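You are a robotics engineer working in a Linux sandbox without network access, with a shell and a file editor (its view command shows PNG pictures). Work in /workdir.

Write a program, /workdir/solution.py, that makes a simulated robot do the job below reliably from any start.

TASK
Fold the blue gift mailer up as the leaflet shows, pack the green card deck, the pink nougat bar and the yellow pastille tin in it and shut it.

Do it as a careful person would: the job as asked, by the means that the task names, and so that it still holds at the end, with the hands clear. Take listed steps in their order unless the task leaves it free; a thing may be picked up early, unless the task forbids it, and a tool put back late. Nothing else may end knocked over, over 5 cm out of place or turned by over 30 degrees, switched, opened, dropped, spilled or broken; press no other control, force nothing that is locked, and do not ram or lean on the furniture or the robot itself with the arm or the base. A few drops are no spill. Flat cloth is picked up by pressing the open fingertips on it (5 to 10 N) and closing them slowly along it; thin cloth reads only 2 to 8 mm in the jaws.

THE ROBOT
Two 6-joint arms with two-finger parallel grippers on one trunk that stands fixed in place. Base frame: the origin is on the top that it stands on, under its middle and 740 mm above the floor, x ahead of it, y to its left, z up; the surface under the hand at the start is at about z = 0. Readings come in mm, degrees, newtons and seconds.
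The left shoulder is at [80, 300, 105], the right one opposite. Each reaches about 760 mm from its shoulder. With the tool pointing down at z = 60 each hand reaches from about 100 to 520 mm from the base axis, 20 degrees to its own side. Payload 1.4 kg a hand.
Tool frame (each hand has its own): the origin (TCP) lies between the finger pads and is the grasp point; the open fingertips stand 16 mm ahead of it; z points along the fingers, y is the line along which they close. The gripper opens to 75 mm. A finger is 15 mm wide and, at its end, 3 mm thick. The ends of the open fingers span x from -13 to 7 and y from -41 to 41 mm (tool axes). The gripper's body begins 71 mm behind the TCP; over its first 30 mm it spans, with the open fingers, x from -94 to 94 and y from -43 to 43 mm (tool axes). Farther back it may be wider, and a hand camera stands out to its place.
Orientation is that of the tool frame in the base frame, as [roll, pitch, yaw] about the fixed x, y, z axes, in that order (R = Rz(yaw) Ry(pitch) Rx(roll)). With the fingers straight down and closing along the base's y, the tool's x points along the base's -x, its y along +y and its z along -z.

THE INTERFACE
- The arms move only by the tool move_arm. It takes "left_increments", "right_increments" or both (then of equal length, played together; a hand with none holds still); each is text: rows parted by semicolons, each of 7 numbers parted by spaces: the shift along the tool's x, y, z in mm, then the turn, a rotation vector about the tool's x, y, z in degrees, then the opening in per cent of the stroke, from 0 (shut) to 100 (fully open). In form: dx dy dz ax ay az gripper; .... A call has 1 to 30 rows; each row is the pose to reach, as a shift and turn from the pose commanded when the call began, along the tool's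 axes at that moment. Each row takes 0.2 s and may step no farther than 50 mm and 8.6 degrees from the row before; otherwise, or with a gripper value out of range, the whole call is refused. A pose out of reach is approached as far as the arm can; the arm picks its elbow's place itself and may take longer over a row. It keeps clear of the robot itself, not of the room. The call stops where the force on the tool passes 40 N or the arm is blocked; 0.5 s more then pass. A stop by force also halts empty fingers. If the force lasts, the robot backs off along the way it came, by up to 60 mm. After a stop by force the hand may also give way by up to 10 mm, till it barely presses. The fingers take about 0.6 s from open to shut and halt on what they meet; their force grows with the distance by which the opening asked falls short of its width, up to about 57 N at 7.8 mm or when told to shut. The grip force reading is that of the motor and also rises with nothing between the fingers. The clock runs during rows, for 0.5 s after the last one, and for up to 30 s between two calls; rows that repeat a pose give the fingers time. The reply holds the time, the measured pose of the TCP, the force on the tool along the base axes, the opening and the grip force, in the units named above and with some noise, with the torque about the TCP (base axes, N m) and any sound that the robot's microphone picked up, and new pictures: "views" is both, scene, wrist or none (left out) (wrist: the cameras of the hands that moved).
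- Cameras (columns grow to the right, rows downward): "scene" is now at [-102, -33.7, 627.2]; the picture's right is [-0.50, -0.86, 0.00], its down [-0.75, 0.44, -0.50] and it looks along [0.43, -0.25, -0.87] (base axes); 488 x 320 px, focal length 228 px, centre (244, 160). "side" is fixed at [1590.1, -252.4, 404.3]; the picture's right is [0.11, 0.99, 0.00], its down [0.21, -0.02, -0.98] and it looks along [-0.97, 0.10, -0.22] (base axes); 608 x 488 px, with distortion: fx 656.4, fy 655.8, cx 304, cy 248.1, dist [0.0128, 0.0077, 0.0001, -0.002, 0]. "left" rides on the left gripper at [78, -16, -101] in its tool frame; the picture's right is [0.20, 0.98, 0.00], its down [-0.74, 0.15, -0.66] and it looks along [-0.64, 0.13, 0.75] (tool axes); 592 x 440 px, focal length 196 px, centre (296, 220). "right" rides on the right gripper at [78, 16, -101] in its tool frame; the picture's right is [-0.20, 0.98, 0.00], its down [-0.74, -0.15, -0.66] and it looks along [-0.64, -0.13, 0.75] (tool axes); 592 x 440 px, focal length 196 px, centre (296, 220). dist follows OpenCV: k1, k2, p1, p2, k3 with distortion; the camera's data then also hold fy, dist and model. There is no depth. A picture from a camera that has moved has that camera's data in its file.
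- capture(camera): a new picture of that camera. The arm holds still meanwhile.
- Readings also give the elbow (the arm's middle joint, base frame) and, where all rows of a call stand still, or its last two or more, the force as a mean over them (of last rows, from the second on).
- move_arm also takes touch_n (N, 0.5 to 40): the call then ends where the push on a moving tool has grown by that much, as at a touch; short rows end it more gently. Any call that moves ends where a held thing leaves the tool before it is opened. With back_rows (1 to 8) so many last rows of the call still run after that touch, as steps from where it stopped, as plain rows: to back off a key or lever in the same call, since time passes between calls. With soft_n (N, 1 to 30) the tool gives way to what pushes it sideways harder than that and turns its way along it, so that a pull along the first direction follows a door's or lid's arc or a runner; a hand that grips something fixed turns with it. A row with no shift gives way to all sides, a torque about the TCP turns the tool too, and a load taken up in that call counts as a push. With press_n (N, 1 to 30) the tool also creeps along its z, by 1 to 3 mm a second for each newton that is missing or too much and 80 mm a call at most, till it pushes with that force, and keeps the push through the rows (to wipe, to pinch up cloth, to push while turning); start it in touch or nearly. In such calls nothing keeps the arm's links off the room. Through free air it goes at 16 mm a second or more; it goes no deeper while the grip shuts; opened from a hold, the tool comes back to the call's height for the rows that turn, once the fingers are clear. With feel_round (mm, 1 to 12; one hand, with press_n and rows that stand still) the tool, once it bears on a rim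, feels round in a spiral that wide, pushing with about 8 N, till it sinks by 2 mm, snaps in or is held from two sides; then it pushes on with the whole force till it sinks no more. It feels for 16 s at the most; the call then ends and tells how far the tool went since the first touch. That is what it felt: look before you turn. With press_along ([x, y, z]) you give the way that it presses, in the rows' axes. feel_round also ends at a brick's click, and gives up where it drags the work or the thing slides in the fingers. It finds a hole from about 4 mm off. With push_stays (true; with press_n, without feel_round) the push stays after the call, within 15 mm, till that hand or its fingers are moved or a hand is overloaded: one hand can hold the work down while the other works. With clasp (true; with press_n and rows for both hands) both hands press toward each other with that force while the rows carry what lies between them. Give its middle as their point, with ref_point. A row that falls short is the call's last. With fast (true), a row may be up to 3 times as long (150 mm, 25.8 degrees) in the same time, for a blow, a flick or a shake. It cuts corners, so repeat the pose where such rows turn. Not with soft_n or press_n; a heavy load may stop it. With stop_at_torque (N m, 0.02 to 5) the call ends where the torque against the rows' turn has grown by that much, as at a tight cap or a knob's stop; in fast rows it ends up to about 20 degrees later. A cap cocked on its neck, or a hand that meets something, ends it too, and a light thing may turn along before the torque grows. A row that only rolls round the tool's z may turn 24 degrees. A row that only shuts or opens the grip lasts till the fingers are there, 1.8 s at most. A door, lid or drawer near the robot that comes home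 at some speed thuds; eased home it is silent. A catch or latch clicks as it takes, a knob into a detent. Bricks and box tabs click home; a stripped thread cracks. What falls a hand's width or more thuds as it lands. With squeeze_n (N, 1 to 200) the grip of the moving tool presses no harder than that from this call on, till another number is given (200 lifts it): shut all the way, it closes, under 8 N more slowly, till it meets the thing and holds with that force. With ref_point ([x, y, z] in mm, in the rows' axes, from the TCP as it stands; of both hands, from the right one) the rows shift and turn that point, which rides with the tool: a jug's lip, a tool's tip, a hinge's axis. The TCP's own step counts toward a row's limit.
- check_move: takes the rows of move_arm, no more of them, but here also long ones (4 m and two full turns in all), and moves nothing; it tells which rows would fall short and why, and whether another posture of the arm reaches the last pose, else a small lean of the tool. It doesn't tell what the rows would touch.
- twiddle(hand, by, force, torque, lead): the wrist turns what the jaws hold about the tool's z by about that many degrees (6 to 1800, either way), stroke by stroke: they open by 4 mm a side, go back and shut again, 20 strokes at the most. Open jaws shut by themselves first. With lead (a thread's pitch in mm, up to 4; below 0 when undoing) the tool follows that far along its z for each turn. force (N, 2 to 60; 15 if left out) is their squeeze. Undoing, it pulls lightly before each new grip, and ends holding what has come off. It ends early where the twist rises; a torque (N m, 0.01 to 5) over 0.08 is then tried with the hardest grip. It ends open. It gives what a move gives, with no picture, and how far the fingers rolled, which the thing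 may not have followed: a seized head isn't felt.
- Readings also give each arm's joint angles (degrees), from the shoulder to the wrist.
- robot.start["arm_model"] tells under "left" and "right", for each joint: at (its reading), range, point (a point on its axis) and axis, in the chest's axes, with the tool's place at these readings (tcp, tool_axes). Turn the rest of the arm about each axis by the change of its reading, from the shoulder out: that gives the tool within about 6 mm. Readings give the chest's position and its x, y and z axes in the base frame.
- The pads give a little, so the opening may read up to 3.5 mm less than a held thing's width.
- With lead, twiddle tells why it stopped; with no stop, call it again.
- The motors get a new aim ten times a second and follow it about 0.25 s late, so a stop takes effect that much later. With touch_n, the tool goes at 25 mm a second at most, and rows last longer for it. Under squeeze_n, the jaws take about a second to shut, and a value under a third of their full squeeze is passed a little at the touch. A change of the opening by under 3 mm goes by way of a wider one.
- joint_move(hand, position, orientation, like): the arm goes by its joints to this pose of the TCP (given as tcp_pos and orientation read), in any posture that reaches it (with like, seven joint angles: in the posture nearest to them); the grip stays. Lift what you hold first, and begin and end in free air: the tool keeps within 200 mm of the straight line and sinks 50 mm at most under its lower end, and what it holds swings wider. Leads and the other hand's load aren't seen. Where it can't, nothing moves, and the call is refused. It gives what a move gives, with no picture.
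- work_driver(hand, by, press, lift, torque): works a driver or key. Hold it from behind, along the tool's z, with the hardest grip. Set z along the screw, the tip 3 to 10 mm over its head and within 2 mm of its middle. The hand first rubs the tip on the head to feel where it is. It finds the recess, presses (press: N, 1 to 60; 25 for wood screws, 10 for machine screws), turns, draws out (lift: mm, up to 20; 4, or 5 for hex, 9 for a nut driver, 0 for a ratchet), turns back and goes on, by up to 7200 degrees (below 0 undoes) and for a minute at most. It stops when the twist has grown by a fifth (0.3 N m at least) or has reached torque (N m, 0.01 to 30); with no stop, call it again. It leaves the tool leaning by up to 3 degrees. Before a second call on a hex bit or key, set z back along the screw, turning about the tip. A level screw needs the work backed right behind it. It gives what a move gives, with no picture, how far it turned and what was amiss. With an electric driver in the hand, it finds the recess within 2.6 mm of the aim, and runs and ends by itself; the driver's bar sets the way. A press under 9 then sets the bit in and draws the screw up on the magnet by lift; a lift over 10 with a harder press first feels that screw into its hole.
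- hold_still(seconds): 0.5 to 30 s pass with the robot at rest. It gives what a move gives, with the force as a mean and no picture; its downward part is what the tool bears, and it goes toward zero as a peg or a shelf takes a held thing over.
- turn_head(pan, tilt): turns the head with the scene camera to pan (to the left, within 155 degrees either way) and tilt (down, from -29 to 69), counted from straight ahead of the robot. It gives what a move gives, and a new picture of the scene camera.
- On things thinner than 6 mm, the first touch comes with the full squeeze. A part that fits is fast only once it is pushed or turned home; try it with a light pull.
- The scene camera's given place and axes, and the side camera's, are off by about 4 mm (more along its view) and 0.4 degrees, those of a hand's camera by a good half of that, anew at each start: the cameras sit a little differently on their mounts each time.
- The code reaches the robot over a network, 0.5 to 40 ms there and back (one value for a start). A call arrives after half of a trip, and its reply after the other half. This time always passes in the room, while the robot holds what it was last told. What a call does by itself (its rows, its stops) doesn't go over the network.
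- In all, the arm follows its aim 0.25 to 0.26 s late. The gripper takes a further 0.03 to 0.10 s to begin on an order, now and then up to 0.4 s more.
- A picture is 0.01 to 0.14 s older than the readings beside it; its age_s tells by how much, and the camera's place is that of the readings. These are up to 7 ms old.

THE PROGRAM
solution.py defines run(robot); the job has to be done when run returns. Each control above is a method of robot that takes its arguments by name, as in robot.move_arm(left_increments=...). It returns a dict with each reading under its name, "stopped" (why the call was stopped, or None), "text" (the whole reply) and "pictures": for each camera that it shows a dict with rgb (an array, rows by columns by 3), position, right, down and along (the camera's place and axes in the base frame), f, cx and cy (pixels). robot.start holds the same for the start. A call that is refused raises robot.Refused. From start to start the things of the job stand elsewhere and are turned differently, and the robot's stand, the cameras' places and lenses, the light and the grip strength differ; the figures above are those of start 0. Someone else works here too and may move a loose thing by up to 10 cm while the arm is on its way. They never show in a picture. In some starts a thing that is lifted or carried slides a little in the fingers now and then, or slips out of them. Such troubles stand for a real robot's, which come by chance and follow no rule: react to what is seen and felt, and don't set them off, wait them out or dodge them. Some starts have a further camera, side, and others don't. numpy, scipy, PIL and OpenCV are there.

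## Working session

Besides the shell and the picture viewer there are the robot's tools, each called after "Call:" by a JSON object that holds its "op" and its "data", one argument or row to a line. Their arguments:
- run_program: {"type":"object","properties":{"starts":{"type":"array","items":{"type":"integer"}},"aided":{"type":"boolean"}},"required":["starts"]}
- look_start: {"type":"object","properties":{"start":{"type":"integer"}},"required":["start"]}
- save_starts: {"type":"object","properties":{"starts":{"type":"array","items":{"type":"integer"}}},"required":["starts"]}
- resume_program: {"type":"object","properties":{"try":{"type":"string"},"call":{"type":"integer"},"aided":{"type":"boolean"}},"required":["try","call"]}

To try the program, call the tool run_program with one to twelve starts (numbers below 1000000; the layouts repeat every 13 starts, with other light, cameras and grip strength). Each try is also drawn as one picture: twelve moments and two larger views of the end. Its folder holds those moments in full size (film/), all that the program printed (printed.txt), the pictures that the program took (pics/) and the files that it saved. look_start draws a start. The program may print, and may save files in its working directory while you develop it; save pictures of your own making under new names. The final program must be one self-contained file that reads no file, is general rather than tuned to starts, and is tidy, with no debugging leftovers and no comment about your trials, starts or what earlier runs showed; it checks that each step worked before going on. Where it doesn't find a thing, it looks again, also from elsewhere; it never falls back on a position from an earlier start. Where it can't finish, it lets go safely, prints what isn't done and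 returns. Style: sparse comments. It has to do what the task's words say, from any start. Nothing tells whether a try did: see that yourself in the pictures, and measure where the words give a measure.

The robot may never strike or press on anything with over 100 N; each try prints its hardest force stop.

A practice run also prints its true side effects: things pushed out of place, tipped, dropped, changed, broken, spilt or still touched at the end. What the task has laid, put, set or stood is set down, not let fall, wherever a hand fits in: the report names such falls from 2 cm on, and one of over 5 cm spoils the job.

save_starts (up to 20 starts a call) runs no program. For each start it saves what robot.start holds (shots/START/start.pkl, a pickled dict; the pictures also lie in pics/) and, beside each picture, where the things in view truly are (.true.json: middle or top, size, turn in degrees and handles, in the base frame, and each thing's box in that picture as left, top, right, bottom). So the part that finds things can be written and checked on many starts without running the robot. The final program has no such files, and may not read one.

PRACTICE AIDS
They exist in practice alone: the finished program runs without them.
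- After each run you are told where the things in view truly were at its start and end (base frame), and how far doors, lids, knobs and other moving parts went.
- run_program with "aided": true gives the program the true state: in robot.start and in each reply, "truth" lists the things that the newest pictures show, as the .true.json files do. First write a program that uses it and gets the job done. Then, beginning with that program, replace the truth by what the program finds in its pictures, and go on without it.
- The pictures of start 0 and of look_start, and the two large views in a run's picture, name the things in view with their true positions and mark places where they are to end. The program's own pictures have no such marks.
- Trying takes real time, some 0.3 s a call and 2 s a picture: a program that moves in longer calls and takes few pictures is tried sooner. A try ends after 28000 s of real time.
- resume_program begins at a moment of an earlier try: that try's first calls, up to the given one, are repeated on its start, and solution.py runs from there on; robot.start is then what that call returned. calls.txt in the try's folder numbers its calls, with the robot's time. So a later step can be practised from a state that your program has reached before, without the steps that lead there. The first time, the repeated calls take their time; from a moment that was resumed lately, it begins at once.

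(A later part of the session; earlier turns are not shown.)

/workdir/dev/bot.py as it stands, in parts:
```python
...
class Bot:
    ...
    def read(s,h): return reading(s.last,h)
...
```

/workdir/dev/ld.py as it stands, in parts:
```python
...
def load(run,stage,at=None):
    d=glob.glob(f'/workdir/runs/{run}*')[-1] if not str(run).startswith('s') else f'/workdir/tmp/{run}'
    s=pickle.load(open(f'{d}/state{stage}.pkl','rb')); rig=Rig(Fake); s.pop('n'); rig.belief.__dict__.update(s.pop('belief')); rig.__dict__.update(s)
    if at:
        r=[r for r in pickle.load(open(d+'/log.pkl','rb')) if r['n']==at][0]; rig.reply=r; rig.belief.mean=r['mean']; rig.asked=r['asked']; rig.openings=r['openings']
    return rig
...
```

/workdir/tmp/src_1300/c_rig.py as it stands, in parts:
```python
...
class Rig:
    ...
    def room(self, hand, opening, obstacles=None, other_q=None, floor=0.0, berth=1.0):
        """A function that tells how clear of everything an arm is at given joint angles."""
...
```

```bash
cd /workdir; cat src/e_fold.py src/h_run.py
```

```text
# ---------------------------------------------------------------- the front wall

PINS = [tool((x, 38, CARD + 3), azimuth, lean, spin) for x, lean in ((-15, 30), (-35, 20), (-35, 40))
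        for spin in (90, 135, 45) for azimuth in (0, -25)]
WALKS = list(itertools.product(HANDS, (42, 62, -42)))
WALK_OPENING = 44
WORK_AREA = [(120, -150), (170, -255), (290, -255), (310, 0), (280, 305), (150, 305), (120, 200)]


def on_front(finger, angle, under, yaw, roll, lean):
    """A right hand with one finger against the front wall, its tip reaching that far under the wall's edge."""
    pose = turn(yaw * Z) @ turn(roll * Y) @ tool((0, 0, 0), 90, lean)
    radius, under = (73, under) if angle + lean < 90 else (73 - under, 0)
    point = apply(fold({"front": angle})["front"], (23 * finger, -54 - radius, 0))
    return shift(*point) @ pose @ shift(-5, -finger * (WALK_OPENING / 2 + 1), under)


# Poses and pushes by which the fingertips lift the wall's edge by friction, in turns, and then fold the wall.
LANDING = shift(y=-4, z=0.5) @ on_front(-1, 0, 0, -4, -2, 0)
WALK = [(on_front(*pace), 7) for pace in (
    (-1, 0, 0.5, -4, -2, 0), (-1, 1.2, 0, -4, -2, 0), (-1, 3, 0, -4, 3.5, 0), (1, 3, 2.8, 4, 3.5, 0),
    (1, 6, 2.8, 4, -4.5, 3), (-1, 6, 6.3, -4, -4.5, 5), (-1, 13, 6.3, -4, 9, 8), (1, 13, 13, 6, 9, 10),
    (1, 26, 12, 10, 4, 10))]
ARC = [(on_front(1, angle, 12, np.interp(angle, (26, 90), (10, 0)), 0, np.interp(angle, (80, 120), (10, 3))),
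        np.interp(angle, (26, 70), (5.5, 1.5))) for angle in np.linspace(36, 139, 11)]


def walk_ease(rig, box, hand, offset):
    """The best way for the other hand to pin the base while this one folds the front wall, with its ease."""
    poses = [box @ mirrored(hand, shift(offset) @ pose) for pose, _ in ARC[::-2] + [(shift(z=25) @ LANDING, 0)] + WALK]
    ease = rig.ease(hand, poses, rig.room(hand, WALK_OPENING, rig.fixtures, REST, floor=-20))
    if ease < 0:
        return ease - 20, None
    wall = [slab(fold({"front": 137}, box)["front"], PANELS["front"][3])] + rig.fixtures
    rooms = [rig.room(OTHER[hand], 0, wall, rig.belief.aim(hand, pose)[0], floor=-20) for pose in poses[:7:3]]
    room, pin = rig.best([mirrored(hand, pin) for pin in PINS], lambda pin: rig.ease(
        OTHER[hand], [shift(z=z) @ box @ pin for z in (0, 30)], lambda q: min(room(q) for room in rooms)), 20)
    return min(ease, room), pin


def best_place(rig, angles, borne, regions, cost, ease, enough):
    """The pose of the mailer, folded to these angles, that best weighs the ease of the work against a cost.

    It stands clear with the borne points on the table. Regions give the least and most x, y and yaw to start from."""
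    def free(box):
        there = apply(box, shape)
        return fixture_gap(rig, there) > 10 and feet_gap(there) > 55 and inside_table(rig, apply(box, borne)).min() > 15

    def some(low, high, count, origin=np.eye(4)):
        boxes = (origin @ planar(*place) for place in rig.random.uniform(low, high, (40 * count, 3)))
        return itertools.islice(filter(free, boxes), count)

    def worth(box):
        return min(enough, ease(box), 1.5 * fixture_gap(rig, apply(box, shape)) - 14) - cost(box)

    shape, leaders = rim_points(angles), []
    places = [box for region in regions for box in some(*region, 300 // len(regions))]
    for reach in np.outer((1, 0.6, 0.4, 0.2, 0), (30, 30, 10)):
        for box in sorted(places, key=cost):
            if leaders and leaders[0][0] >= enough - cost(box):
                break
            leaders = sorted([*leaders, (worth(box), box)], key=lambda pair: -pair[0])[:5]
        places = [box for _, leader in leaders for box in some(-reach, reach, 12, leader)]
    if not leaders:
        raise Trouble("there is no room to work")
    return leaders[0][1]


def way_length(a, b):
    return norm([*(a - b)[:2, 3], 2 * turn_of(inv(a) @ b)[2]])


def front_ease(rig, box):
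    return rig.best(WALKS, lambda walk: walk_ease(rig, box, *walk)[0], 18)[0]


def front_place(rig, near):
    """A pose of the blank at which the hands have room to fold its front wall."""
    def cost(box):
        return way_length(box, near) / 70 + way_length(box, rig.belief.box) / 140

    regions = [((190, -200, -120), (340, 240, -60))] * 4 + [((250, 250, -150), (330, 330, -120))]
    return best_place(rig, {}, PANELS["back"][3], regions, cost, lambda box: front_ease(rig, box), 18)


def fold_front(rig):
    belief = rig.belief
    rig.rest()
    walks = sorted(WALKS, key=lambda walk: -body_gap(
        belief.aim(walk[0], belief.box @ mirrored(walk[0], shift(walk[1]) @ LANDING))[0]))
    _, (hand, offset) = rig.best(walks, lambda walk: walk_ease(rig, belief.box, *walk)[0], 12)
    other, pin = OTHER[hand], walk_ease(rig, belief.box, hand, offset)[1]
    if pin is None:
        raise Trouble("the front wall is out of reach")

    def place(pose):
        return belief.box @ mirrored(hand, shift(offset) @ pose)

    def steps(course, speed, down=0, wait=0):
        return [Step(rig.pushing(hand, place(pose), push * belief.box[:3, 1] - down * Z), None, speed, wait)
                for pose, push in course]

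    rig.travel(other, shift(z=30) @ belief.box @ pin, 0)
    check(rig, other, "scene", moved=1)
    rig.go(other, Step(shift(z=6) @ belief.box @ pin))
    rig.press(other, belief.box @ pin, CARD, 24)
    for _ in range(3):
        rig.travel(hand, place(shift(0, -5, 25) @ LANDING), WALK_OPENING)
        check(rig, hand, moved=1)
        rig.go(hand, Step(shift(z=5) @ place(LANDING), speed=60))
        rig.touch(hand, place(LANDING), 0)
        rig.go(hand, *steps(WALK[:1], 60, 9), *steps(WALK[:2], 10), *steps(WALK[2:], 60, wait=0.2))
        if gauge(rig, "front", (0, 40), hand) > 16:
            break
        rig.go(hand, Step(place(shift(0, -10, 25) @ LANDING)))
    else:
        raise Trouble("no finger got under the front wall")
    rig.go(hand, *steps(ARC, 60), Step(wait=4), *steps(ARC[:2:-1], 100), Step(place(shift(0, -12, 18) @ ARC[3][0])))
    rig.go(other, Step(shift(z=30) @ belief.box @ pin))
    gauge(rig, "front", (0, 100), hand, other)
    rig.rest()


def raise_front(rig):
    later = lid_place(rig)
    place = front_place(rig, later)
    lifter = np.vstack(hand_shapes("left", 0)[:5])
    rig.work_areas = [WORK_AREA, apply(place @ shift(y=-30), PANELS["front"][3]),
                      np.vstack([apply(later @ shift(x) @ LID_ENTRY, lifter) for x in (0, -40)])]
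    clear_area(rig, slide_way(rig, place) + [blend(place, later, 0.5), later])
    slide(rig, place, lambda box: front_ease(rig, box))
    fold_front(rig)


# ---------------------------------------------------------------- the back wall

WING_TIP = np.array([146, 202, 0])
TILT = turn(-9 * X, WING_TIP) @ turn(10 * Y, WING_TIP)
LID_ENTRY = mirrored("left", tool((54, 268, 5), 160, 57, -90))
FRONT_GRIPS = [tool((x, -54, 50), 180, lean, spin) for x, lean in ((55, 30), (55, 10), (45, -15), (-30, -10))
               for spin in (180, 0)]
SIDE_GRIPS = [tool((52, -54, 51), 180, lean, 180) for lean in (38, 22, 46)]
BASE_PINS = [tool((55, y, CARD), *attitude) for y, *attitude in (
    (0, 135, 20, 120), (-12, 150, 20, 135), (-12, 165, 30, 150), (0, 165, 40, 150))]
SIDE_PIN = tool((208, 25, CARD), 90, 0, 180)
BEND_PLACE = planar(218, 10, -88)
FINGER_EDGES = np.array([(x, side * thick, z) for a, b in zip(FINGER, FINGER[1:4])
                         for z, low, thick in np.linspace(a, b, 12) for x in (low, 5) for side in (1, -1)])


def on_wall(hand, box, front, grip):
    return box @ turn((90 - front) * X, PANELS["front"][1]) @ mirrored(hand, grip)


def grip_ease(rig, hand, boxes, front, grips=FRONT_GRIPS):
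    """A hand's best grip on the front wall for taking the mailer through these poses, with its ease."""
    clearance = rig.room(hand, 30, rig.fixtures, REST, floor=-15)
    boxes = [*boxes, shift(z=40) @ boxes[0]]
    return rig.best(grips, lambda grip: rig.ease(hand, [on_wall(hand, box, front, grip) for box in boxes], clearance), 20)


def grips_card(rig, hand):
    return rig.openings[hand] == 0 and 0.8 < rig.width(hand) < 6


def holds_front(rig, hand):
    return grips_card(rig, hand) and hand in rig.grasps and hand not in rig.loads


def take_front(rig, hand, boxes, grips):
    """Grips the front wall so that the hand can take the mailer through these poses."""
    if holds_front(rig, hand):
        if any(np.allclose(grip, rig.grasps[hand]) for grip in grips):
            return holding(rig, hand)
        let_go(rig, hand)
    belief = rig.belief
    grip = rig.grasps[hand] = grip_ease(rig, hand, [belief.box, *boxes], belief.angles["front"], grips)[1]

    def over(height):
        return shift(z=height) @ on_wall(hand, belief.box, belief.angles["front"], grip)

    for _ in range(4):
        box = belief.box
        rig.travel(hand, over(40), 34)
        check(rig, hand, moved=2)
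        if norm((belief.box - box)[:3, 3]) < 12:
            break
    rig.go(hand, Step(over(38)), Step(over(0), speed=80), Step(opening=0, wait=0.6), squeeze_n=40)
    if not grips_card(rig, hand):
        raise Trouble(f"the {hand} hand missed the front wall")
    return holding(rig, hand)


def holding(rig, hand):
    """For a hand that grips the front wall, a function that gives its step to a pose of the mailer and a wall angle."""
    grip = inv(rig.belief.panels()["front"]) @ rig.goal(hand)
    return lambda box, front=rig.belief.angles["front"]: Step(fold({"front": front}, box)["front"] @ grip, speed=80)


def let_go(rig, hand):
    rig.grasps.pop(hand, None)
    rig.go(hand, Step(opening=34, wait=0.4), Step(shift(z=45) @ rig.goal(hand)))


def against(flaps, angles, spot, attitude):
    """The shut right hand against the outer face of flaps that lie in one plane, its tip at a spot of the blank."""
    panel = fold(angles)[flaps[0]]
    pose = shift(*apply(panel, (*spot, 0))) @ attitude
    points = apply(inv(panel) @ pose, FINGER_EDGES)
    over = np.any([(abs(points - middle[:3, 3]) < half + 2)[:, :2].all(1)
                   for name, middle, half in STRIPS if name in flaps], 0)
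    return shift(*-points[over, 2].max() * panel[:3, 2]) @ pose


def flattest(rig, poses):
    """The first of these poses that the left hand takes with ease."""
    room = rig.room("left", 0, rig.fixtures, REST, floor=-16)
    return rig.best(poses, lambda pose: rig.ease("left", [pose], room), 16)[1]


def behind_corner(rig, box, back):
    """The left hand bearing the lid's corner with the back wall at this angle. It slips outwards as it lifts."""
    slant, skew, lid, x = (np.interp(back, (0, 25, 90), values) for values in (
        (-20, 8, 22), (33, 14, 8), (0, 11, 12), (52, 53, 61)))
    return flattest(rig, (box @ mirrored("left", against(
        ("lid", "tuck"), {"back": back, "lid": lid}, (x, 264 + back / 6),
        turn((back + lid) * X) @ tool((0, 0, 0), 180 + slant + more / 3, 90 - skew - more, -90)))
                          for more in range(0, 36 - int(skew), 2)))


def behind_wing(rig, box, back):
    """The left hand bearing the lid close to the back wall, turned as far behind the wing as the arm allows."""
    skew = np.interp(back, (10, 20, 35, 60, 85, 110, 140), (42, 33, 15, 0, -8, -18, -28))
    lid = fold({"back": back, "lid": rig.belief.angles["lid"]})["lid"]
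    return flattest(rig, (box @ mirrored("left", lid @ tool((72, 146 + back / 10, -1), 218 + more / 2, 90 - skew - more, -15)
                                         @ shift(-5)) for more in range(0, 30, 3)))


def pin_ease(rig, box):
    """The best way for the right hand to pin the base while the left one raises the lid, with its ease."""
    room = rig.room("right", 0, rig.fixtures, rig.belief.aim("left", behind_corner(rig, box, 90))[0], floor=-30)
    return rig.best(BASE_PINS, lambda pin: rig.ease("right", [box @ pin, shift(z=30) @ box @ pin], room), 20)


def lid_place(rig):
    """A pose of the blank at which the left hand can get under the lid and raise it."""
    course = [shift(-40, 0, 20) @ LID_ENTRY, LID_ENTRY]
    sweep = np.vstack([apply(fold({"back": back})["lid"], PANELS["right wing"][3]) for back in range(0, 61, 10)])
    room = rig.room("left", 0, rig.fixtures, REST, floor=-30)

    def ease(box):
        least = min(norm(apply(box, [-115, -62, 0]) - FEET[1]) - 70, fixture_gap(rig, apply(box, sweep)) - 12,
                    rig.ease("left", [box @ pose for pose in course], room))
        if least < 0:
            return least
        return min(least, grip_ease(rig, "right", [box, box @ TILT], 76)[0], pin_ease(rig, box)[0],
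                   rig.ease("left", [behind_corner(rig, box, back) for back in (25, 88)], room) + 4)

    return best_place(rig, {"front": 76}, np.vstack([PANELS["base"][3], WING_TIP]), [((190, 0, -105), (270, 260, -70))],
                      lambda box: way_length(box, BEND_PLACE) / 50, ease, 18)


def hand_over(rig, hand, way, grips):
    """Where a hand cannot reach the mailer, the other one takes it along the first part of the way."""
    def ease(count):
        return min(grip_ease(rig, other, way[:count + 1], front)[0] if count else np.inf,
                   grip_ease(rig, hand, [way[count], way[-1]], front, grips)[0] + 14 * (count == 0))

    other, front = OTHER[hand], rig.belief.angles["front"]
    if count := rig.best(range(len(way)), ease)[1]:
        rig.travel(hand, REST)
        rig.go(other, *map(take_front(rig, other, way[1:count + 1], FRONT_GRIPS), way[1:count + 1]))
        rig.belief.expect_box(way[count], 5)
        let_go(rig, other)
        rig.travel(other, REST)


def bring(rig, hand, place, later=(), grips=FRONT_GRIPS):
    """Takes the mailer by its front wall to a place and keeps hold of it."""
    if not holds_front(rig, hand):
        hand_over(rig, hand, slide_way(rig, place)[::2], grips)
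    way = slide_way(rig, place, lambda boxes: grip_ease(rig, hand, boxes, rig.belief.angles["front"], grips)[0])[2::2]
    rig.go(hand, *map(take_front(rig, hand, [*way, *later], grips), way))
    rig.belief.expect_box(place, 5)
    check(rig, "scene", hand)
    return holding(rig, hand)


def get_under_lid(rig):
    """Tilts the blank by its front wall so that the left fingertips fit under the lid."""
    place = lid_place(rig)
    hold = bring(rig, "right", place, [place @ TILT])
    box = rig.belief.box
    rig.travel("left", box @ shift(-38, 0, 20) @ LID_ENTRY, 0)
    rig.go("right", hold(box @ TILT))
    rig.go("left", Step(box @ shift(-33) @ LID_ENTRY), Step(box @ LID_ENTRY, speed=60))
    rig.go("right", hold(box @ shift(-5)))
    let_go(rig, "right")


def pin_down(rig, pin, opening=0):
    rig.travel("right", shift(z=25) @ rig.belief.box @ pin, opening)
    rig.go("right", Step(shift(z=6) @ rig.belief.box @ pin))
    rig.press("right", rig.belief.box @ pin, CARD, 18)


def swing_back(rig, behind, most, least):
    """Bends the back wall to the most angle with the left hand and lets it spring back, to the least or more."""
    belief = rig.belief
    _, most = rig.best(range(most, most - 16, -3), lambda back: rig.ease("left", [behind(rig, belief.box, back)]), 6)
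    there, home = ([Step(behind(rig, belief.box, back)) for back in np.linspace(*ends, 8)]
                   for ends in ((belief.angles["back"] + 5, most), (most, least - 7)))
    rig.go("left", *there, Step(wait=4), *home)
    rig.go("right", Step(rig.pose("right")), Step(shift(z=30) @ rig.pose("right")))
    for crease in ("lid", "left wing", "right wing"):
        belief.expect(crease, belief.angles[crease], 8)
    gauge(rig, "back", (0, 100), "scene", *HANDS)


def lift_lid(rig):
    """Bends the back wall far enough for the lid to stand by itself."""
    belief = rig.belief
    get_under_lid(rig)
    pin_down(rig, pin_ease(rig, belief.box)[1])
    belief.expect("back", 4, 2)
    belief.expect("lid", 2, 2)
    check(rig, "scene", *HANDS, moved=6)
    swing_back(rig, behind_corner, 94, 35)


def bend_place(rig):
    """The nearest pose of the mailer at which the left hand can fold the lid right over it."""
    belief = rig.belief
    rooms = {hand: rig.room(hand, 0, rig.fixtures, REST, floor=-30) for hand in HANDS}
    course = [inv(BEND_PLACE) @ behind_wing(rig, BEND_PLACE, back) for back in (30, 60, 110, 140)]

    def ease(box):
        return min(rig.ease("left", [box @ pose for pose in course], rooms["left"]),
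                   rig.ease("right", [box @ SIDE_PIN], rooms["right"]),
                   grip_ease(rig, "right", [belief.box, box], belief.angles["front"])[0])

    if ease(belief.box) > 10:
        return belief.box
    return best_place(rig, belief.angles, PANELS["right inner"][3], [((140, -30, -100), (250, 130, -65))],
                      lambda box: way_length(box, belief.box) / 50, ease, 14)


def bend_back(rig):
    belief, place = rig.belief, bend_place(rig)
    if way_length(belief.box, place) > 1:
        rig.travel("left", REST)
        bring(rig, "right", place)
        let_go(rig, "right")
    pin_down(rig, SIDE_PIN, 52)
    start = inv(belief.box) @ behind_wing(rig, belief.box, belief.angles["back"] - 12)
    rig.travel("left", flattest(rig, [belief.box @ shift(-85, -y) @ start for y in (0, 8, 16)]), 0)
    check(rig, "scene", *HANDS, moved=3)
    rig.go("left", Step(belief.box @ start))
    swing_back(rig, behind_wing, 137, 62)


# ---------------------------------------------------------------- the job

# A stage is done when its creases have their least angles. Its spans tell how a mishap may leave them.
Stage = namedtuple("Stage", "name work least spans", defaults=({}, ()))
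WINGS = [f"{side} wing" for side in HANDS]
ATTEMPTS = 5


def ears_stage(side):
    ears = [f"{side} {wall} ear" for wall in EAR_BENDS]
    return Stage(f"fold the {side} ears in", lambda rig: fold_ears(rig, side), dict.fromkeys(ears, EAR_LEAST),
                 [span(ear, 0, 110) for ear in ears])


STAGES = [Stage("find the mailer", survey),
          Stage("fold the front wall up", raise_front, {"front": 55}, [span("front", 0, 100)]),
          Stage("lift the lid", lift_lid, {"back": 35}, [span("back", 0, 100)]),
          Stage("fold the back wall up", bend_back, {"back": 62}, [span("back", 0, 100)]),
          *map(ears_stage, HANDS),
          *[Stage(f"fold the {side} wall", lambda rig, side=side: fold_side(rig, side), {}, side_spans(side))
            for side in HANDS[::-1]],
          Stage("set the mailer between the hands", move_to_packing),
          *[Stage(f"pack the {name}", lambda rig, name=name: pack(rig, name)) for name in ITEMS],
          Stage("fold the tuck", fold_tuck, {"tuck": 45}, [span("tuck", 0, 100)]),
          Stage("fold the wings", fold_wings, dict.fromkeys(WINGS, 25), [span(wing, 0, 80) for wing in WINGS]),
          Stage("lead the wings in", lower_lid, {"lid": 16, **dict.fromkeys(WINGS, 75)}, [lid_span((50, 88))]),
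          Stage("shut the lid", shut_lid, {"lid": 85}, [lid_span()]),
          Stage("take the hands away", Rig.rest)]


def back_off(rig, hand):
    """Loosens a hand's grip on the mailer and draws the hand out of whatever it is close to."""
    belief, pose, width = rig.belief, rig.pose(hand), rig.width(hand)
    if holds_front(rig, hand):
        grip = on_wall(hand, np.eye(4), belief.angles["front"], rig.grasps[hand])
        belief.expect_box(pose @ inv(grip), 10)
        rig.go(hand, Step(belief.box @ grip, speed=60))
        let_go(rig, hand)
        return
    if hand in rig.loads and not holds(rig, hand, rig.loads[hand]):
        del rig.loads[hand], rig.grasps[hand]
    opening = 0 if hand in rig.loads or width < 1.2 else np.clip(width + 15, 30, STROKE)
    room = rig.room(hand, max(width, opening))
    ends = [shift(z=up) @ pose @ shift(z=-back)
            for back, up in ((0, 0), (45, 0), (80, 0), (35, 35), (0, 45), (60, 60), (0, 90), (15, 15))]
    _, end = rig.best(ends, lambda end: rig.ease(hand, [end], room))
    rig.go(hand, Step(pose, opening, wait=0.4), Step(end, speed=60))


def measure_afresh(rig, spans):
    loose_front = rig.belief.angles["front"] > 40 and not rig.clicks
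    check(rig, "scene", *HANDS, moved=8, spans=[*spans, *[span("front", 40, 92)] * bool(loose_front)])


def withdraw(rig, spans=()):
    """Frees the hands, a gripping one last, and takes them to rest."""
    for hand in sorted(HANDS, key=lambda hand: grips_card(rig, hand)):
        with contextlib.suppress(Trouble):
            back_off(rig, hand)
        if hand not in rig.loads:
            rig.grasps.pop(hand, None)
    if rig.table is not None:
        with contextlib.suppress(Trouble):
            measure_afresh(rig, spans)
    rig.rest()


def recover(rig, stage):
    """Sets down what the hands hold and measures the mailer afresh."""
    withdraw(rig, stage.spans)
    for hand, name in list(rig.loads.items()):
        outline = apply(rig.belief.box, rim_points(rig.belief.angles))
        park(rig, hand, parking_places(rig, name, rig.pose(hand), [*rig.work_areas, outline]))
        rig.rest()
    if rig.table is not None:
        measure_afresh(rig, stage.spans)


def carry_out(rig, stage):
    """Works at a stage until it is done. Returns None, or what went wrong in the last attempt."""
    def lacking():
        return [crease for crease, least in stage.least.items() if rig.belief.angles[crease] < least]

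    mishap, upset = None, False
    for attempt in range(ATTEMPTS + 1):
        try:
            if upset:
                recover(rig, stage)
            if stage.least and not lacking():
                return None
            if attempt < ATTEMPTS:
                stage.work(rig)
                if not lacking():
                    return None
                mishap, upset = f"the {lacking()[0]} does not stay folded", False
        except (Trouble, rig.robot.Refused) as trouble:
            mishap, upset = str(trouble), True
    return mishap


def run(robot):
    rig = Rig(robot)
    for index, stage in enumerate(STAGES):
        if mishap := carry_out(rig, stage):
            with contextlib.suppress(Trouble, robot.Refused):
                withdraw(rig)
            print(f"Stopped because {mishap}. Not done: " + "; ".join(stage.name for stage in STAGES[index:]))
            return
```

```bash
cd /workdir; sed -n 1,90p src/g_shut.py; grep -n "def find_leaflet" -A45 src/b_see.py; grep -n "LEAFLET" src/*.py
```

```text
# ---------------------------------------------------------------- packing

PACK_PLACE = np.array([270.0, 0, -90])


def packing(grasp, level):
    """The hand's pose in the mailer's frame when it lays an item down at this level."""
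    heel_room = 75 * max(0, grasp[2, 0]) * np.sign(grasp[0, 0])
    return shift(heel_room, 3, level) @ grasp


def move_to_packing(rig, enough=24):
    """Sets the mailer between the hands unless they reach its lid easily enough."""
    belief = rig.belief
    rooms = {hand: rig.room(hand, 60, rig.fixtures, REST, floor=-30) for hand in HANDS}
    poses = [*[on_wing(belief.angles, angle, WING_GRIP) for angle in (0, 50, WING_BEND)],
             on_wing(belief.angles, 0, OVER_WING), packing(GRASPS[1], CARD),
             *[guiding(85, *state)[0] for state in ((0, 30, 138, 15), (0, 90, 138), (LOWERED,), (34, 60, 125, 14))]]

    def carrier(box):
        return rig.best(HANDS, lambda hand: grip_ease(rig, hand, [belief.box, box], LEANING)[0], 20)

    def ease(box):
        return min(carrier(box)[0],
                   *[rig.ease(hand, [box @ mirrored(hand, pose) for pose in poses], rooms[hand]) for hand in HANDS])

    if ease(belief.box) < enough and ease(place := place_near(rig, PACK_PLACE, ease, 30)) > ease(belief.box) + 3:
        hand = carrier(place)[1]
        rig.travel(OTHER[hand], REST)
        bring(rig, hand, place)
        let_go(rig, hand)


def shows_inside(rig, name, *cameras):
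    """Whether much of an item's colour shows within the mailer's walls."""
    def share(view):
        within = view.cover([apply(rig.belief.box, cuboid((-80, 80), (-48, 48), (CARD, 60)))]) > view.hidden
        whole = view.cover([apply(rig.belief.box @ shift(z=20), item_corners(name))])
        return (item_mask(view, name) & within).sum() / (whole.sum() + 200)
    return max(map(share, check(rig, *cameras, moved=3))) > 0.2


def lay_in(rig, name):
    """Lays an item in the mailer on top of those that are there."""
    belief, level = rig.belief, CARD + sum(ITEMS[other][2] for other in rig.packed)
    hand = pick(rig, name)
    grasp = rig.grasps[hand]
    pose = packing(turn(180 * Z * (grasp[0, 0] * SIGN[hand] < 0)) @ grasp, level)
    over = turn(6 * X) @ shift(z=110 - level) @ pose
    rig.travel(hand, belief.box @ over)
    check(rig, "scene", hand, moved=3)
    set_down(rig, hand, belief.box @ pose, belief.box @ over, 8)
    return hand


def pack(rig, name):
    if name in rig.items or not shows_inside(rig, name, "scene"):
        if not shows_inside(rig, name, lay_in(rig, name), "scene"):
            raise Trouble(f"the {name} is not in the mailer")
    rig.packed.append(name)


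# ---------------------------------------------------------------- shutting

# Flaps bent no farther than needed press on the walls from inside, which keeps the lid shut.
WING_BEND, TUCK_BEND = 94, 118
LOWERED = 56
OVER_WING, WING_GRIP, LID_GRIP = (shift(0, 127, PIVOT) @ turn(-90 * X) @ tool((x, 0, z), 180, 63, 180)
                                  for x, z in ((122, 105), (120, 56), (68, 52)))


def spanning(a, b, azimuth, lean):
    """Pose and opening of a hand with its fingertips at two points, leaning as nearly as it can in this way."""
    across = (a - b) / norm(a - b)
    side = np.cross(across, tool(a, azimuth, lean)[:3, 2])
    pose = shift(*(a + b) / 2)
    pose[:3, :3] = np.c_[side / norm(side), across, np.cross(side / norm(side), across)]
    return pose, norm(a - b)


def on_wing(angles, angle, grip):
    return fold({**angles, "right wing": angle})["right wing"] @ grip


def grip_wings(rig, hands, grip):
    """These hands grip their wings. Returns a function that gives a hand's pose for an angle of its wing."""
    belief = rig.belief

405:def find_leaflet(view, panels):
406-    """Pose of the leaflet's face, known by its nine bluish drawings on cream paper, or None."""
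407-    warmth = -view.tint / (view.colour[..., 0] + view.colour[..., 2] + 1)
408-    paper = (warmth > 0.02) & (warmth < 0.11) & (view.colour[..., 0] > 80)
409-    ink = (warmth < -0.04) > cv2.dilate(view.card(panels), np.ones((5, 5), np.uint8))
410-    drawings = cuboid((-134, 0, 134), (-104, -14, 70), (0,))
411-    between = cuboid((-198, -67, 67, 198), (-142, -58, 26, 108), (0,))
412-    around = np.vstack([cuboid((-222, 222), (-120, 0, 120), (0,)), cuboid((-170, 0, 170), (-164, 164), (0,))])
413-    place = apply(view.pose, 700 * Z) * [1, 1, 0]
414-    for span, step, blur in (((500, 600, 180), (16, 16, 6), 3), ((24, 24, 6), (3, 3, 1), 2)):
415-        xs, ys, yaws = (np.arange(p - r, p + r, d) for p, r, d in zip(place, span, step))
416-        origins = cuboid(xs, ys, (0,))[:, None]
417-
418-        def share(mask, spots):
419-            mask = cv2.GaussianBlur(np.float32(mask > view.hidden), (0, 0), blur)
420-            return np.array([sample(mask, view.project(origins + apply(turn(yaw * Z) @ LEAFLET_FACE, spots))).mean(1)
421-                             for yaw in yaws])
422-
423-        scores = share(ink, drawings) * (share(paper, between) - 0.7 * share(paper, around))
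424-        i, j = np.unravel_index(scores.argmax(), scores.shape)
425-        place = np.r_[origins[j, 0, :2], yaws[i]]
426-    return planar(*place) @ LEAFLET_FACE if scores.max() > 0.1 else None
427-
428-
429-def find_table(views, panels):
430-    """Map of how far each cell lies inside the table's plain grey top."""
431-    top = np.zeros(GRID.shape[:2], bool)
432-    for view in views:
433-        colours, seen = view.colours_at(GRID, view.colour)
434-        smooth = ndimage.morphological_gradient(np.log(colours.mean(2) + 5), 3) < 0.12
435-        top |= ndimage.binary_opening(seen & smooth & (np.ptp(colours, axis=2) < 0.08 * colours.max(2)), np.ones((5, 5)))
436-    card = sample(views[0].card(panels), views[0].project(GRID)) > 0
437-    labels, _ = ndimage.label(top | ndimage.binary_dilation(card, iterations=6))
438-    top &= np.isin(labels, labels[card | (norm(GRID, axis=2) < 150)])
439-    hull = cv2.convexHull(np.argwhere(top | card)[:, ::-1].astype(np.int32))
440-    return CELL * ndimage.distance_transform_edt(cv2.fillConvexPoly(np.zeros(labels.shape, np.uint8), hull, 1))
src/b_see.py:401:LEAFLET_HALF = np.array([210.0, 152, 6])
src/b_see.py:402:LEAFLET_FACE = turn(55 * X) @ shift(y=LEAFLET_HALF[1])
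src/b_see.py:420:            return np.array([sample(mask, view.project(origins + apply(turn(yaw * Z) @ LEAFLET_FACE, spots))).mean(1)
src/b_see.py:426:    return planar(*place) @ LEAFLET_FACE if scores.max() > 0.1 else None
src/d_start.py:46:            rig.fixtures = [*BODY, (leaflet @ shift(z=-60), LEAFLET_HALF + 60 * Z)]
```

```bash
cd /workdir; cat dev/leaf.py; python dev/leaf.py runs/084_* runs/083_* 2>&1 | cut -c1-260 | head -60; cat dev/sub.py; cat dev/trace.py
```

```text
import pickle,numpy as np,sys,re
for d in sys.argv[1:]:
    L=pickle.load(open(d+'/log.pkl','rb')); old=None; lines=open(d+'/out.txt').read().split('\n')
    fn=[(int(m[2]),m[1]) for l in lines if (m:=re.search(r'> (\w+).*call (\d+)',l))]
    o=[]
    for r in L:
        for x in r.get('truth') or []:
            if 'leaflet' in x['name']:
                p=np.r_[x['centre'][:2],x['yaw']]
                if old is not None and abs(p-old[1]).max()>3: o.append('%d-%d %s %s'%(old[0],r['n'],[f for n,f in fn if n<r['n']][-1],(p-old[1]).astype(int)))
                if old is None or abs(p-old[1]).max()>3: old=(r['n'],p)
                else: old=(r['n'],old[1])
    if o: print(d[-11:],'; '.join(o))
084_start67 67-87 measure_afresh [ 2 -5 -1]
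084_start69 51-78 fold_front [ 5 -3 -2]; 78-100 gauge [5 7 0]; 106-141 bring [-16 -55   4]; 142-143 bring [ 6  0 -1]; 205-300 measure_afresh [ 5 -3 -1]
084_start72 45-364 pick [-4 -3 -1]
084_start76 19-20 calibrate [18 23  1]; 54-167 bring [  -7 -105   15]; 168-169 bring [ 7  1 -2]; 185-327 gauge [ 0 -6  1]; 414-460 view_profile [ 4 -1 -2]
083_start54 147-173 recover [  3 -10  -1]
083_start57 43-243 recover [-27 -31 -11]
083_start63 20-32 calibrate [13 -7 -3]
083_start64 39-387 pick [-20 -29  -9]
def sub(f,a,b,n=1):
    import glob
    f=glob.glob('/workdir/src/%s*.py'%f)[0] if len(f)==1 else f
    s=open(f).read(); assert a in s,(f,a); open(f,'w').write(s.replace(a,b) if n==0 else s.replace(a,b,n))
def redef(f,name,text):
    import glob,re
    f=glob.glob('/workdir/src/%s*.py'%f)[0]
    s=open(f).read(); m=re.search(r'^def %s\(.*?(?=^\S|\Z)'%name,s,re.S|re.M); assert m,name
    tail=m[0][len(m[0].rstrip()):]
    open(f,'w').write(s[:m.start()]+(text.strip('\n')+tail if text else '')+s[m.end():])


# ================= development tracing (not part of the final program)
import pickle, time, traceback, os, functools
np.set_printoptions(precision=1, suppress=True, linewidth=220)
DEV = dict(out=None, truth={}, n=0, log=[], depth=0, ims=[], dir='.', first=0, last=99, state=None)
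def say(*a): print(' ' * DEV['depth'] + ' '.join(map(str, a)), file=DEV['out'], flush=True)
def short(n): return ''.join(w[0] for w in n.split()) if ' ' in n else n[0].upper()
TRUE_NAMES = {'front wall': 'front', 'back wall': 'back', 'tuck flap': 'tuck', 'lid tuck': 'tuck'}
for _s in HANDS: TRUE_NAMES.update({f'{_s} outer wall': f'{_s} outer', f'{_s} wall top': f'{_s} top', f'{_s} inner wall': f'{_s} inner', f'front {_s} ear': f'{_s} front ear', f'back {_s} ear': f'{_s} back ear', f'{_s} lid wing': f'{_s} wing', f'lid {_s} wing': f'{_s} wing'})
def true_line(rig):
    T, B = DEV['truth'], rig.belief; b = T.get('base'); o = []
    if b and 'centre' in b: o.append('box %s err %s z%.0f t%s' % (B.mean[PLACE], np.r_[B.mean[PLACE][:2] - b['centre'][:2], wrap(B.mean[PLACE][2] - b['yaw'])], b['centre'][2], b.get('tilt')))
    if (type(rig.robot).__name__ == 'Sim'): o[-1:] = ['box %s t%s' % (B.mean[PLACE], b['tilt'])] + ['%s%s' % (h[0], (inv(B.box) @ rig.pose(h) - inv(planar(*b['centre'][:2], b['yaw'])) @ rig.robot.body(h + 'tip'))[:3, 3]) for h in HANDS if rig.asked[h][0] > 0]
    for c in CREASES:
        t = T.get(c, {}).get('now', np.nan)
        if abs(t) > 2 or abs(B.angles[c]) > 2: o.append('%s %.0f/%.0f' % (short(c), B.angles[c], t))
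    return ' '.join(o)
_call, _fit = Rig.call, Belief.fit
def call(self, control, **k):
    v = _call(self, control, **k); r = self.reply; DEV['n'] += 1; DEV['rig'] = self
    for t in r.get('truth') or []:
        n = t['name'].replace('blue gift mailer', '').strip() or 'base'; DEV['truth'][TRUE_NAMES.get(n, n)] = t
    odd = {a: b for a, b in r.items() if 'reach' in a or a in ('sound', 'heard') or 'leant' in a or a == 'stopped' and b}
    if odd: say('!!', DEV['n'], *[a[:5] + ' ' + str(b).replace('the arm would ', '') for a, b in odd.items()])
    if control == 'move_arm' and DEV.get('moves'):
        T = DEV['truth']; b = T.get('base', {}); old = DEV.setdefault('old', {}); ch = ['%s%.0f' % (short(c), T[c]['now']) for c in CREASES if 'now' in T.get(c, {}) and abs(T[c]['now'] - old.get(c, 0)) > 1.5 and not old.update({c: T[c]['now']})]
        say('m', DEV['n'], 't%.0f' % r['clock'], *['%s d%s F%s o%.1f' % (h[0], (self.pose(h) - self.goal(h))[:3, 3].round().astype(int), self.force(h).round().astype(int), self.width(h)) for h in HANDS if h + '_increments' in k or DEV['moves'] == 2], '|', *['%.0f' % x for x in (*b.get('centre', ()), b.get('yaw', 0), b.get('tilt') or 0)], *ch)
    if not (type(self.robot).__name__ == 'Sim'): DEV['log'].append(dict(r, n=DEV['n'], mean=self.belief.mean.copy(), cov=self.belief.cov.copy() if v else None, asked=dict(self.asked), openings=dict(self.openings), more=dict(items=dict(self.items), loads=dict(self.loads), packed=list(self.packed), clicks=self.clicks, grasps=dict(self.grasps), work_areas=self.work_areas), pictures={a.name: r['pictures'][a.name] for a in v}))
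    return v
def fit(self, views):
    m = _fit(self, views); say('fit', DEV['n'], ''.join(v.name[0] for v in views), '%.2f' % m, true_line(DEV['rig']))
    for v in views:
        im = v.rgb[..., ::-1].astype(np.uint8).copy(); im[cv2.morphologyEx(v.hidden, cv2.MORPH_GRADIENT, np.ones((2, 2))) > 0] = (0, 255, 255); px, n, *_ = self.contour(v)
        if len(px):
            for p, f in zip(px, self.edge_offsets(v, px, n, np.full(len(px), 2.5))[1]): cv2.circle(im, tuple(np.round(p).astype(int)), 1, (0, 255, 0) if f else (0, 0, 255), -1)
        cv2.imwrite('%s/ov_%03d_%s.jpg' % (DEV['dir'], DEV['n'], v.name[0]), im if v.name == 'scene' else im[::-1, ::-1])
    return m
Rig.call, Belief.fit = call, fit
def brief(a):
    if isinstance(a, Stage): return ''
    if isinstance(a, np.ndarray) and a.shape == (4, 4): return str(np.r_[a[:3, 3], heading(a[:, 0])].round())
    if isinstance(a, list) and len(a) > 5 or getattr(a, 'ndim', 0) > 2: return '..'
    if isinstance(a, (list, tuple)): return '(' + ','.join(map(brief, a[:3])) + ')'
    return '%.1f' % a if isinstance(a, float) else '' if callable(a) else str(a)[:30]
def traced(f):
    @functools.wraps(f)
    def g(rig, *a, **k):
        say('>', f.__name__, *map(brief, a), 'call', DEV['n'], 't%.0f' % rig.reply['clock']); DEV['depth'] += 1
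        try: r = f(rig, *a, **k)
        finally: DEV['depth'] -= 1
        if r is not None and not callable(r): say('<', f.__name__, brief(r))
        if (type(rig.robot).__name__ == 'Sim'):
            h = {k: round(v) for k, v in rig.robot.hits.items() if v > 1}; rig.robot.hits.clear()
            if h: say('  hits', h)
        return r
    return g
for _n, _f in list(globals().items()):
    if type(_f).__name__ == 'function' and _f.__code__.co_varnames[:1] == ('rig',) and _n not in ('true_line', 'best_place', 'lid_place', 'bend_place', 'front_place', 'grips_card', 'hand_over', 'holds_front', 'lay_in', 'locked', 'carry_out', 'parking_places', 'park', 'back_off', 'withdraw', 'fold_side', 'work_place', 'side_place', 'pinch', 'bear_evenly', 'place_near', 'check', 'holds', 'inside_table', 'fixture_gap', 'note_items', 'slide_way', 'clear_area', 'locate_blank', 'best_stroke', 'set_aside', 'let_go', 'pin_down', 'holding', 'free_places', 'take_front', 'behind_wing', 'behind_corner', 'flattest', 'swing_back') and 'ease' not in _n: globals()[_n] = traced(_f)
def told(f):
    def g(rig, *a):
        try: return f(rig, *a)
        except Exception as e: say('RETRY', [f'{f.name}:{f.lineno}' for f in traceback.extract_tb(e.__traceback__) if f.name not in ('g', 'go', 'move', '<lambda>')], str(e)[:150], true_line(rig)); raise
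    return g
recover = told(recover)
def run(robot):
    global ATTEMPTS; ATTEMPTS = DEV.get('tries') or ATTEMPTS
    DEV['out'] = DEV['out'] or open(DEV['dir'] + '/out.txt', 'w'); rig = DEV['rig'] = Rig(robot)
    if DEV['state']:
        s = pickle.loads(DEV['state']); DEV['n'] = s.pop('n'); rig.belief.__dict__.update(s.pop('belief')); rig.__dict__.update(s)
    try:
        for i, stage in enumerate(STAGES):
            if not DEV['first'] <= i <= DEV['last']: continue
            t = time.process_time(); say('==', i, stage.name)
            if m := carry_out(rig, stage._replace(work=told(stage.work))): raise Trouble(m)
            say('== done', i, 'call', DEV['n'], 't%.0f' % rig.reply['clock'], 'cpu%.0f' % (time.process_time() - t))
            s = {k: v for k, v in rig.__dict__.items() if k not in ('robot', 'reply')}; s.update(belief=rig.belief.__dict__, n=DEV['n']); pickle.dump(s, open(f"{DEV['dir']}/state{i + 1}.pkl", 'wb'))
            if (type(robot).__name__ == 'Sim'): pickle.dump(robot.__dict__, open(f"{DEV['dir']}/sim{i + 1}.pkl", 'wb'))
        say('ALL DONE')
    except Exception as e: say('FAILED', [f'{f.name}:{f.lineno}' for f in traceback.extract_tb(e.__traceback__) if f.name != 'g'], repr(e)); print('failed')
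    finally:
        say('end', 't%.1f' % rig.reply['clock'], {k: round(v) for k, v in vars(robot).get('hits', {}).items() if v > 1}, true_line(rig)); say('items', *[(t.get('centre'), t.get('yaw'), t.get('tilt')) for k, t in DEV['truth'].items() if k in ITEMS])
        if DEV['log']: pickle.dump(DEV['log'], open('log.pkl', 'wb'))
_near = best_place
def best_place(*a):
    t = time.process_time(); p = _near(*a); say('near', brief(p), '%.0fs' % (time.process_time() - t), 'ease %.0f' % a[-2](p)); return p
_move = Rig.move
def move(self, plans, **k):
    if DEV.get('moves') != 3 or any(s.goal is not None and s.goal.ndim == 1 for p in plans.values() for s in p): return _move(self, plans, **k)
    for steps in itertools.zip_longest(*plans.values(), fillvalue=Step()): _move(self, {h: [s] for h, s in zip(plans, steps)}, **k)
Rig.move = move
```

```bash
cd /workdir; cat dev/ld.py; sed -n 1,30p runs/084_start76/calls.txt | cut -c1-150; grep -v '^ *fit' runs/084_start76/out.txt | head -30 | cut -c1-170; sed -n 1,120p src/a_geom.py
```

```text
exec(open('/workdir/dev/ex.py').read())
import pickle,glob
def load(run,stage,at=None):
    d=glob.glob(f'/workdir/runs/{run}*')[-1] if not str(run).startswith('s') else f'/workdir/tmp/{run}'
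    s=pickle.load(open(f'{d}/state{stage}.pkl','rb')); rig=Rig(Fake); s.pop('n'); rig.belief.__dict__.update(s.pop('belief')); rig.__dict__.update(s)
    if at:
        r=[r for r in pickle.load(open(d+'/log.pkl','rb')) if r['n']==at][0]; rig.reply=r; rig.belief.mean=r['mean']; rig.asked=r['asked']; rig.openings=r['openings']
    return rig
def views_at(run,stage,n):
    rig=load(run,stage,n); r=rig.reply; st=[{h:f(h) for h in HANDS} for f in(rig.joints,rig.width)]
    return rig,[rig.belief.mount(View(k,p,*st,r['more']['loads'])) for k,p in r['pictures'].items()]
1 2.2 s move_arm
2 2.9 s joint_move
3 3.6 s joint_move
4 5.0 s turn_head
5 6.3 s turn_head
6 8.2 s turn_head
7 10.2 s turn_head
8 14.0 s move_arm
9 14.2 s capture
10 14.2 s capture
11 20.7 s move_arm
12 20.9 s capture
13 21.0 s capture
14 24.0 s move_arm
15 24.2 s capture
16 24.3 s capture
17 26.0 s turn_head
18 27.6 s turn_head
19 31.0 s move_arm
20 38.9 s move_arm
21 40.2 s move_arm
22 40.4 s capture
23 40.5 s capture
24 47.2 s move_arm
25 48.1 s move_arm
26 48.3 s capture
27 48.4 s capture
28 52.2 s move_arm
29 52.4 s capture
30 52.5 s capture
== 0 find the mailer
m 1 t2 l d[1 0 0] F[0 1 1] o75.0 r d[1 0 0] F[-1  0 -1] o75.0 | 185 198 2 -91 0
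> locate_leaflet call 4 t5
> calibrate left call 7 t10
 m 8 t14 l d[0 1 1] F[2 0 2] o75.0 | 185 198 2 -91 0
 m 11 t21 l d[ 0 -1  0] F[0 0 0] o75.0 | 185 198 2 -91 0
 m 14 t24 l d[1 0 0] F[ 0 -1 -1] o75.0 | 185 198 2 -91 0
< calibrate (<<run_path>.View object at 0x7,<<run_path>.View object at 0x7,<<run_path>.View object at 0x7)
m 19 t31 l d[-1 -1  0] F[-1  0 -1] o75.0 | 185 198 2 -91 0
> calibrate right call 19 t31
 m 20 t39 r d[ 1 -2  2] F[1 3 0] o75.0 | 186 204 2 -89 0
 m 21 t40 r d[-1  0  0] F[ 0 -2  1] o75.0 | 186 204 2 -89 0
 m 24 t47 r d[0 0 1] F[-2 -3 -1] o75.0 | 186 204 2 -89 0
 m 25 t48 r d[0 0 1] F[-2 -3 -1] o75.0 | 186 204 2 -89 0
 m 28 t52 r d[1 0 0] F[0 3 1] o75.0 | 186 204 2 -89 0
< calibrate (<<run_path>.View object at 0x7,<<run_path>.View object at 0x7,<<run_path>.View object at 0x7)
m 33 t60 r d[ 0  0 -1] F[ 0 -1  1] o75.0 | 186 204 2 -89 0
== done 0 call 33 t60 cpu11
== 1 fold the front wall up
near [226. 191.   0. -82.] 10s ease 19
near [ 293.  315.    0. -136.] 14s ease 18
> pick green card deck ..  call 33 t60
 m 34 t94 l d[-1  0  0] F[-4 -3 -2] o75.0 | 186 204 2 -89 0
 m 36 t99 l d[ 0  0 -2] F[-1 -2 -1] o56.3 | 186 204 2 -89 0
< pick left
> set_down left [ 111.  505.    5. -150.] [ 111.  505.   55. -150.] 16 call 36 t99
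 m 37 t103 l d[-1  0  1] F[1 1 1] o56.3 | 186 204 2 -89 0
 m 38 t104 l d[-2  0  2] F[ 1  1 12] o56.3 | 186 204 2 -89 0
 m 39 t107 l d[-1 -1 -1] F[ 0  0 -1] o73.3 | 186 204 2 -89 0
< set_down True
"""Folds the blue gift mailer, packs the deck, the nougat bar and the tin in it and shuts it.

Lengths are in mm, angles in degrees and poses are 4 x 4 matrices. A hand's pose is that of the
point between its fingertips. The mailer's frame lies under the middle of its base, with x towards
its right wall and y towards its lid.
"""
import contextlib
import itertools
import re
import time
from collections import Counter, namedtuple

import cv2
import numpy as np
from numpy.linalg import inv, norm
from scipy import ndimage
from scipy.optimize import minimize
from scipy.spatial.transform import Rotation

X, Y, Z = np.eye(3)
HANDS = ("left", "right")
SIGN = {"left": -1, "right": 1}
OTHER = {"left": "right", "right": "left"}


class Trouble(Exception):
    """A step that did not work."""


# ---------------------------------------------------------------- geometry

def sin(deg):
    return np.sin(np.radians(deg))


def cos(deg):
    return np.cos(np.radians(deg))


def heading(v):
    return np.degrees(np.arctan2(v[1], v[0]))


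def wrap(deg):
    return (deg + 180) % 360 - 180


def shift(x=0.0, y=0.0, z=0.0):
    pose = np.eye(4)
    pose[:3, 3] = x, y, z
    return pose


def turn(vector, about=None):
    pose = np.eye(4)
    pose[:3, :3] = cv2.Rodrigues(np.radians(np.asarray(vector, float)))[0]
    if about is not None:
        pose[:3, 3] = about - pose[:3, :3] @ about
    return pose


def turn_of(pose):
    return Rotation.from_matrix(pose[:3, :3]).as_rotvec(degrees=True)


def planar(x, y, yaw):
    return shift(x, y) @ turn(yaw * Z)


def apply(pose, points):
    return np.asarray(points, float) @ pose[:3, :3].T + pose[:3, 3]


def blend(a, b, share):
    pose = a @ turn(share * turn_of(inv(a) @ b))
    pose[:3, 3] += share * (b[:3, 3] - a[:3, 3])
    return pose


def cuboid(xs, ys, zs):
    return np.array(list(itertools.product(xs, ys, zs)), float)


# ---------------------------------------------------------------- the arms

LOW = np.array([-148.0, -88, 2, -88, 2, -118])
HIGH = np.array([173.0, 118, 175, 88, 178, 118])
UPPER, FORE, WRIST = 264.0, np.array([-60.0, 0, 245]), 74.0
WRIST_TO_TIP = np.array([45.0, 0, 182.3])
TIP_TO_TCP = shift(-1, 0, -16)
STROKE = 75.0
# Sections of a finger: z, least x and thickness.
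FINGER = [(0, -5, 1.5), (-16, -15, 3.5), (-27, -25, 5.5), (-56, -57, 16), (-70, -93, 21), (-80, -93, 21)]
# Spheres on the right hand and wrist, and the bars that the robot keeps them off: upper arm, foot and mast.
HAND_BULK = np.array([(85, 17, -127, 22), (65, 14, -130, 15), (31, 8, -139, 18), (-45, 0, -170, 38), (-79, 20, -90, 30),
                      (-86, -16, -63, 14), (-34, 20, -86, 26), (-59, -32, -88, 16), (-1, 25, -84, 20),
                      (-5, -35, -89, 17), (-4, -2, -12, 18)])
WRIST_BULK = np.array([(38, -3, 21, 32), (-57, -9, 25, 43), (-78, 30, 18, 30), (-78, 2, 8, 24), (0, 0, -WRIST, 46)])
BARS = np.array([(0, -6, 36, -50, 20, 255, 38), (-2, -2, 12, -3, 1, -5, 40), (61, -292, 12, 75, -307, 69, 36),
                 (66, -373, 28, 71, -224, 39, 25), (30, 3, 0, -183, -8, 600, 14), (12, -1, 35, -12, 0, 82, 32)], float)
# Link, place and radius of the spheres that the robot keeps off the other arm's; the last four are on the fingers.
GUARD = np.array([*[(0, 0, y, 26, 57) for y in (-67, 0, 67)], (0, 0, 0, 90, 56),
                  *[(1, 0, 0, z, 37) for z in range(0, 221, 44)], (2, -30, 0, 0, 78),
                  *[(2, -42, 0, z, 56) for z in range(30, 200, 55)], (3, 0, 0, 8, 48),
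                  (4, -63, 0, 5, 39), (4, 28, 0, 7, 33), (5, 80, 0, -121, 24), (5, -47, 0, -162, 28),
                  *[(5, x, s * y, z, radius) for x, y, z, radius in ((-8, 37, -94, 16), (-89, 24, -78, 12), (-8, 1, -12, 14))
                    for s in (1, -1)]])


def shoulder(hand):
    return np.array([60.0, -300 * SIGN[hand], 105.1])


def links(hand, q):
    """Poses of the shoulder, elbow, forearm's end, wrist and fingertips."""
    s = SIGN[hand]
    chain = [shift(*shoulder(hand)) @ turn(s * q[0] * Z) @ shift(20) @ turn(q[1] * Y)]
    chain.append(chain[-1] @ shift(z=UPPER) @ turn(q[2] * Y))
    chain.append(chain[-1] @ shift(*FORE) @ turn(q[3] * Y))
    chain.append(chain[-1] @ shift(z=WRIST))
```

```bash
cd /workdir; cat > tmp/t.py <<'E'
exec(open('dev/ld.py').read())
np.set_printoptions(precision=1,suppress=True,linewidth=200)
for run,ns in (('084_start76',(19,20,21)),('083_start63',(20,21,22,23,24,25,26,27,28,29,30,31,32))):
    L=pickle.load(open(f'runs/{run}/log.pkl','rb'))
    rig=load(run,1)
    print(rig.fixtures[-1][0][:3].T, rig.fixtures[-1][1])
    for r in L:
        if r['n'] in ns:
            print(r['n'], r['asked']['right'], [ {k:v for k,v in x.items() if k in('centre','size','yaw','tilt')} for x in r.get('truth') or [] if 'leaflet' in x['name']][:1], '%.0f'%rig.room('right',75,rig.fixtures[-1:])(r['asked']['right']))
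E
python tmp/t.py; ls runs/084_start76/pics | head -30
```

```text
[[  -0.    -1.     0. ]
 [   0.6   -0.     0.8]
 [  -0.8    0.     0.6]
 [ 474.  -178.2   90.1]] [210. 152.  66.]
19 [-25. -20. 112.  72.  90.   0.] [{'centre': [428.0, -171.0, 133.0], 'size': [420.0, 193.0, 265.0], 'yaw': -91.0, 'tilt': 0}] 123
20 [ 59.9  14.8  98.6  38.5 111.6 -88.9] [{'centre': [446.0, -148.0, 133.0], 'size': [420.0, 193.0, 265.0], 'yaw': -90.0, 'tilt': 0}] 19
21 [  71.6   22.7   99.1   34.7  116.5 -107.3] [] 43
[[  -0.1   -1.     0. ]
 [   0.6   -0.     0.8]
 [  -0.8    0.     0.6]
 [ 469.3 -172.3   90.1]] [210. 152.  66.]
20 [-25. -20. 112.  72.  90.   0.] [{'centre': [428.0, -171.0, 133.0], 'size': [420.0, 193.0, 265.0], 'yaw': -91.0, 'tilt': 0}] 122
21 [ 79.4  20.9 103.6  33.3 123.8 -86. ] [] 49
22 [ 79.4  20.9 103.6  33.3 123.8 -86. ] [] 49
23 [ 79.4  20.9 103.6  33.3 123.8 -86. ] [] 49
24 [71.6 37.1 64.7 66.8 81.7 70.4] [] 43
25 [71.6 37.1 64.7 66.8 81.7 70.4] [] 43
26 [71.6 37.1 64.7 66.8 81.7 70.4] [] 43
27 [ 58.7  36.4  62.2  77.1  80.9 -28. ] [] 65
28 [ 58.7  36.4  62.2  77.1  80.9 -28. ] [] 65
29 [ 58.7  36.4  62.2  77.1  80.9 -28. ] [] 65
30 [ 58.7  36.4  62.2  77.1  80.9 -28. ] [] 65
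31 [ 58.7  36.4  62.2  77.1  80.9 -28. ] [] 65
32 [-25. -20. 112.  72.  90.   0.] [{'centre': [441.0, -178.0, 133.0], 'size': [420.0, 193.0, 265.0], 'yaw': -94.0, 'tilt': 0}] 122
000_left.json
000_left.png
000_right.json
000_right.png
000_scene.json
000_scene.png
000_side.json
000_side.png
004_scene.json
004_scene.png
005_scene.json
005_scene.png
006_scene.json
006_scene.png
007_scene.json
007_scene.png
009_left.json
009_left.png
010_scene.json
010_scene.png
013_left.json
013_left.png
014_scene.json
014_scene.png
016_left.json
016_left.png
017_scene.json
017_scene.png
018_scene.json
018_scene.png
```

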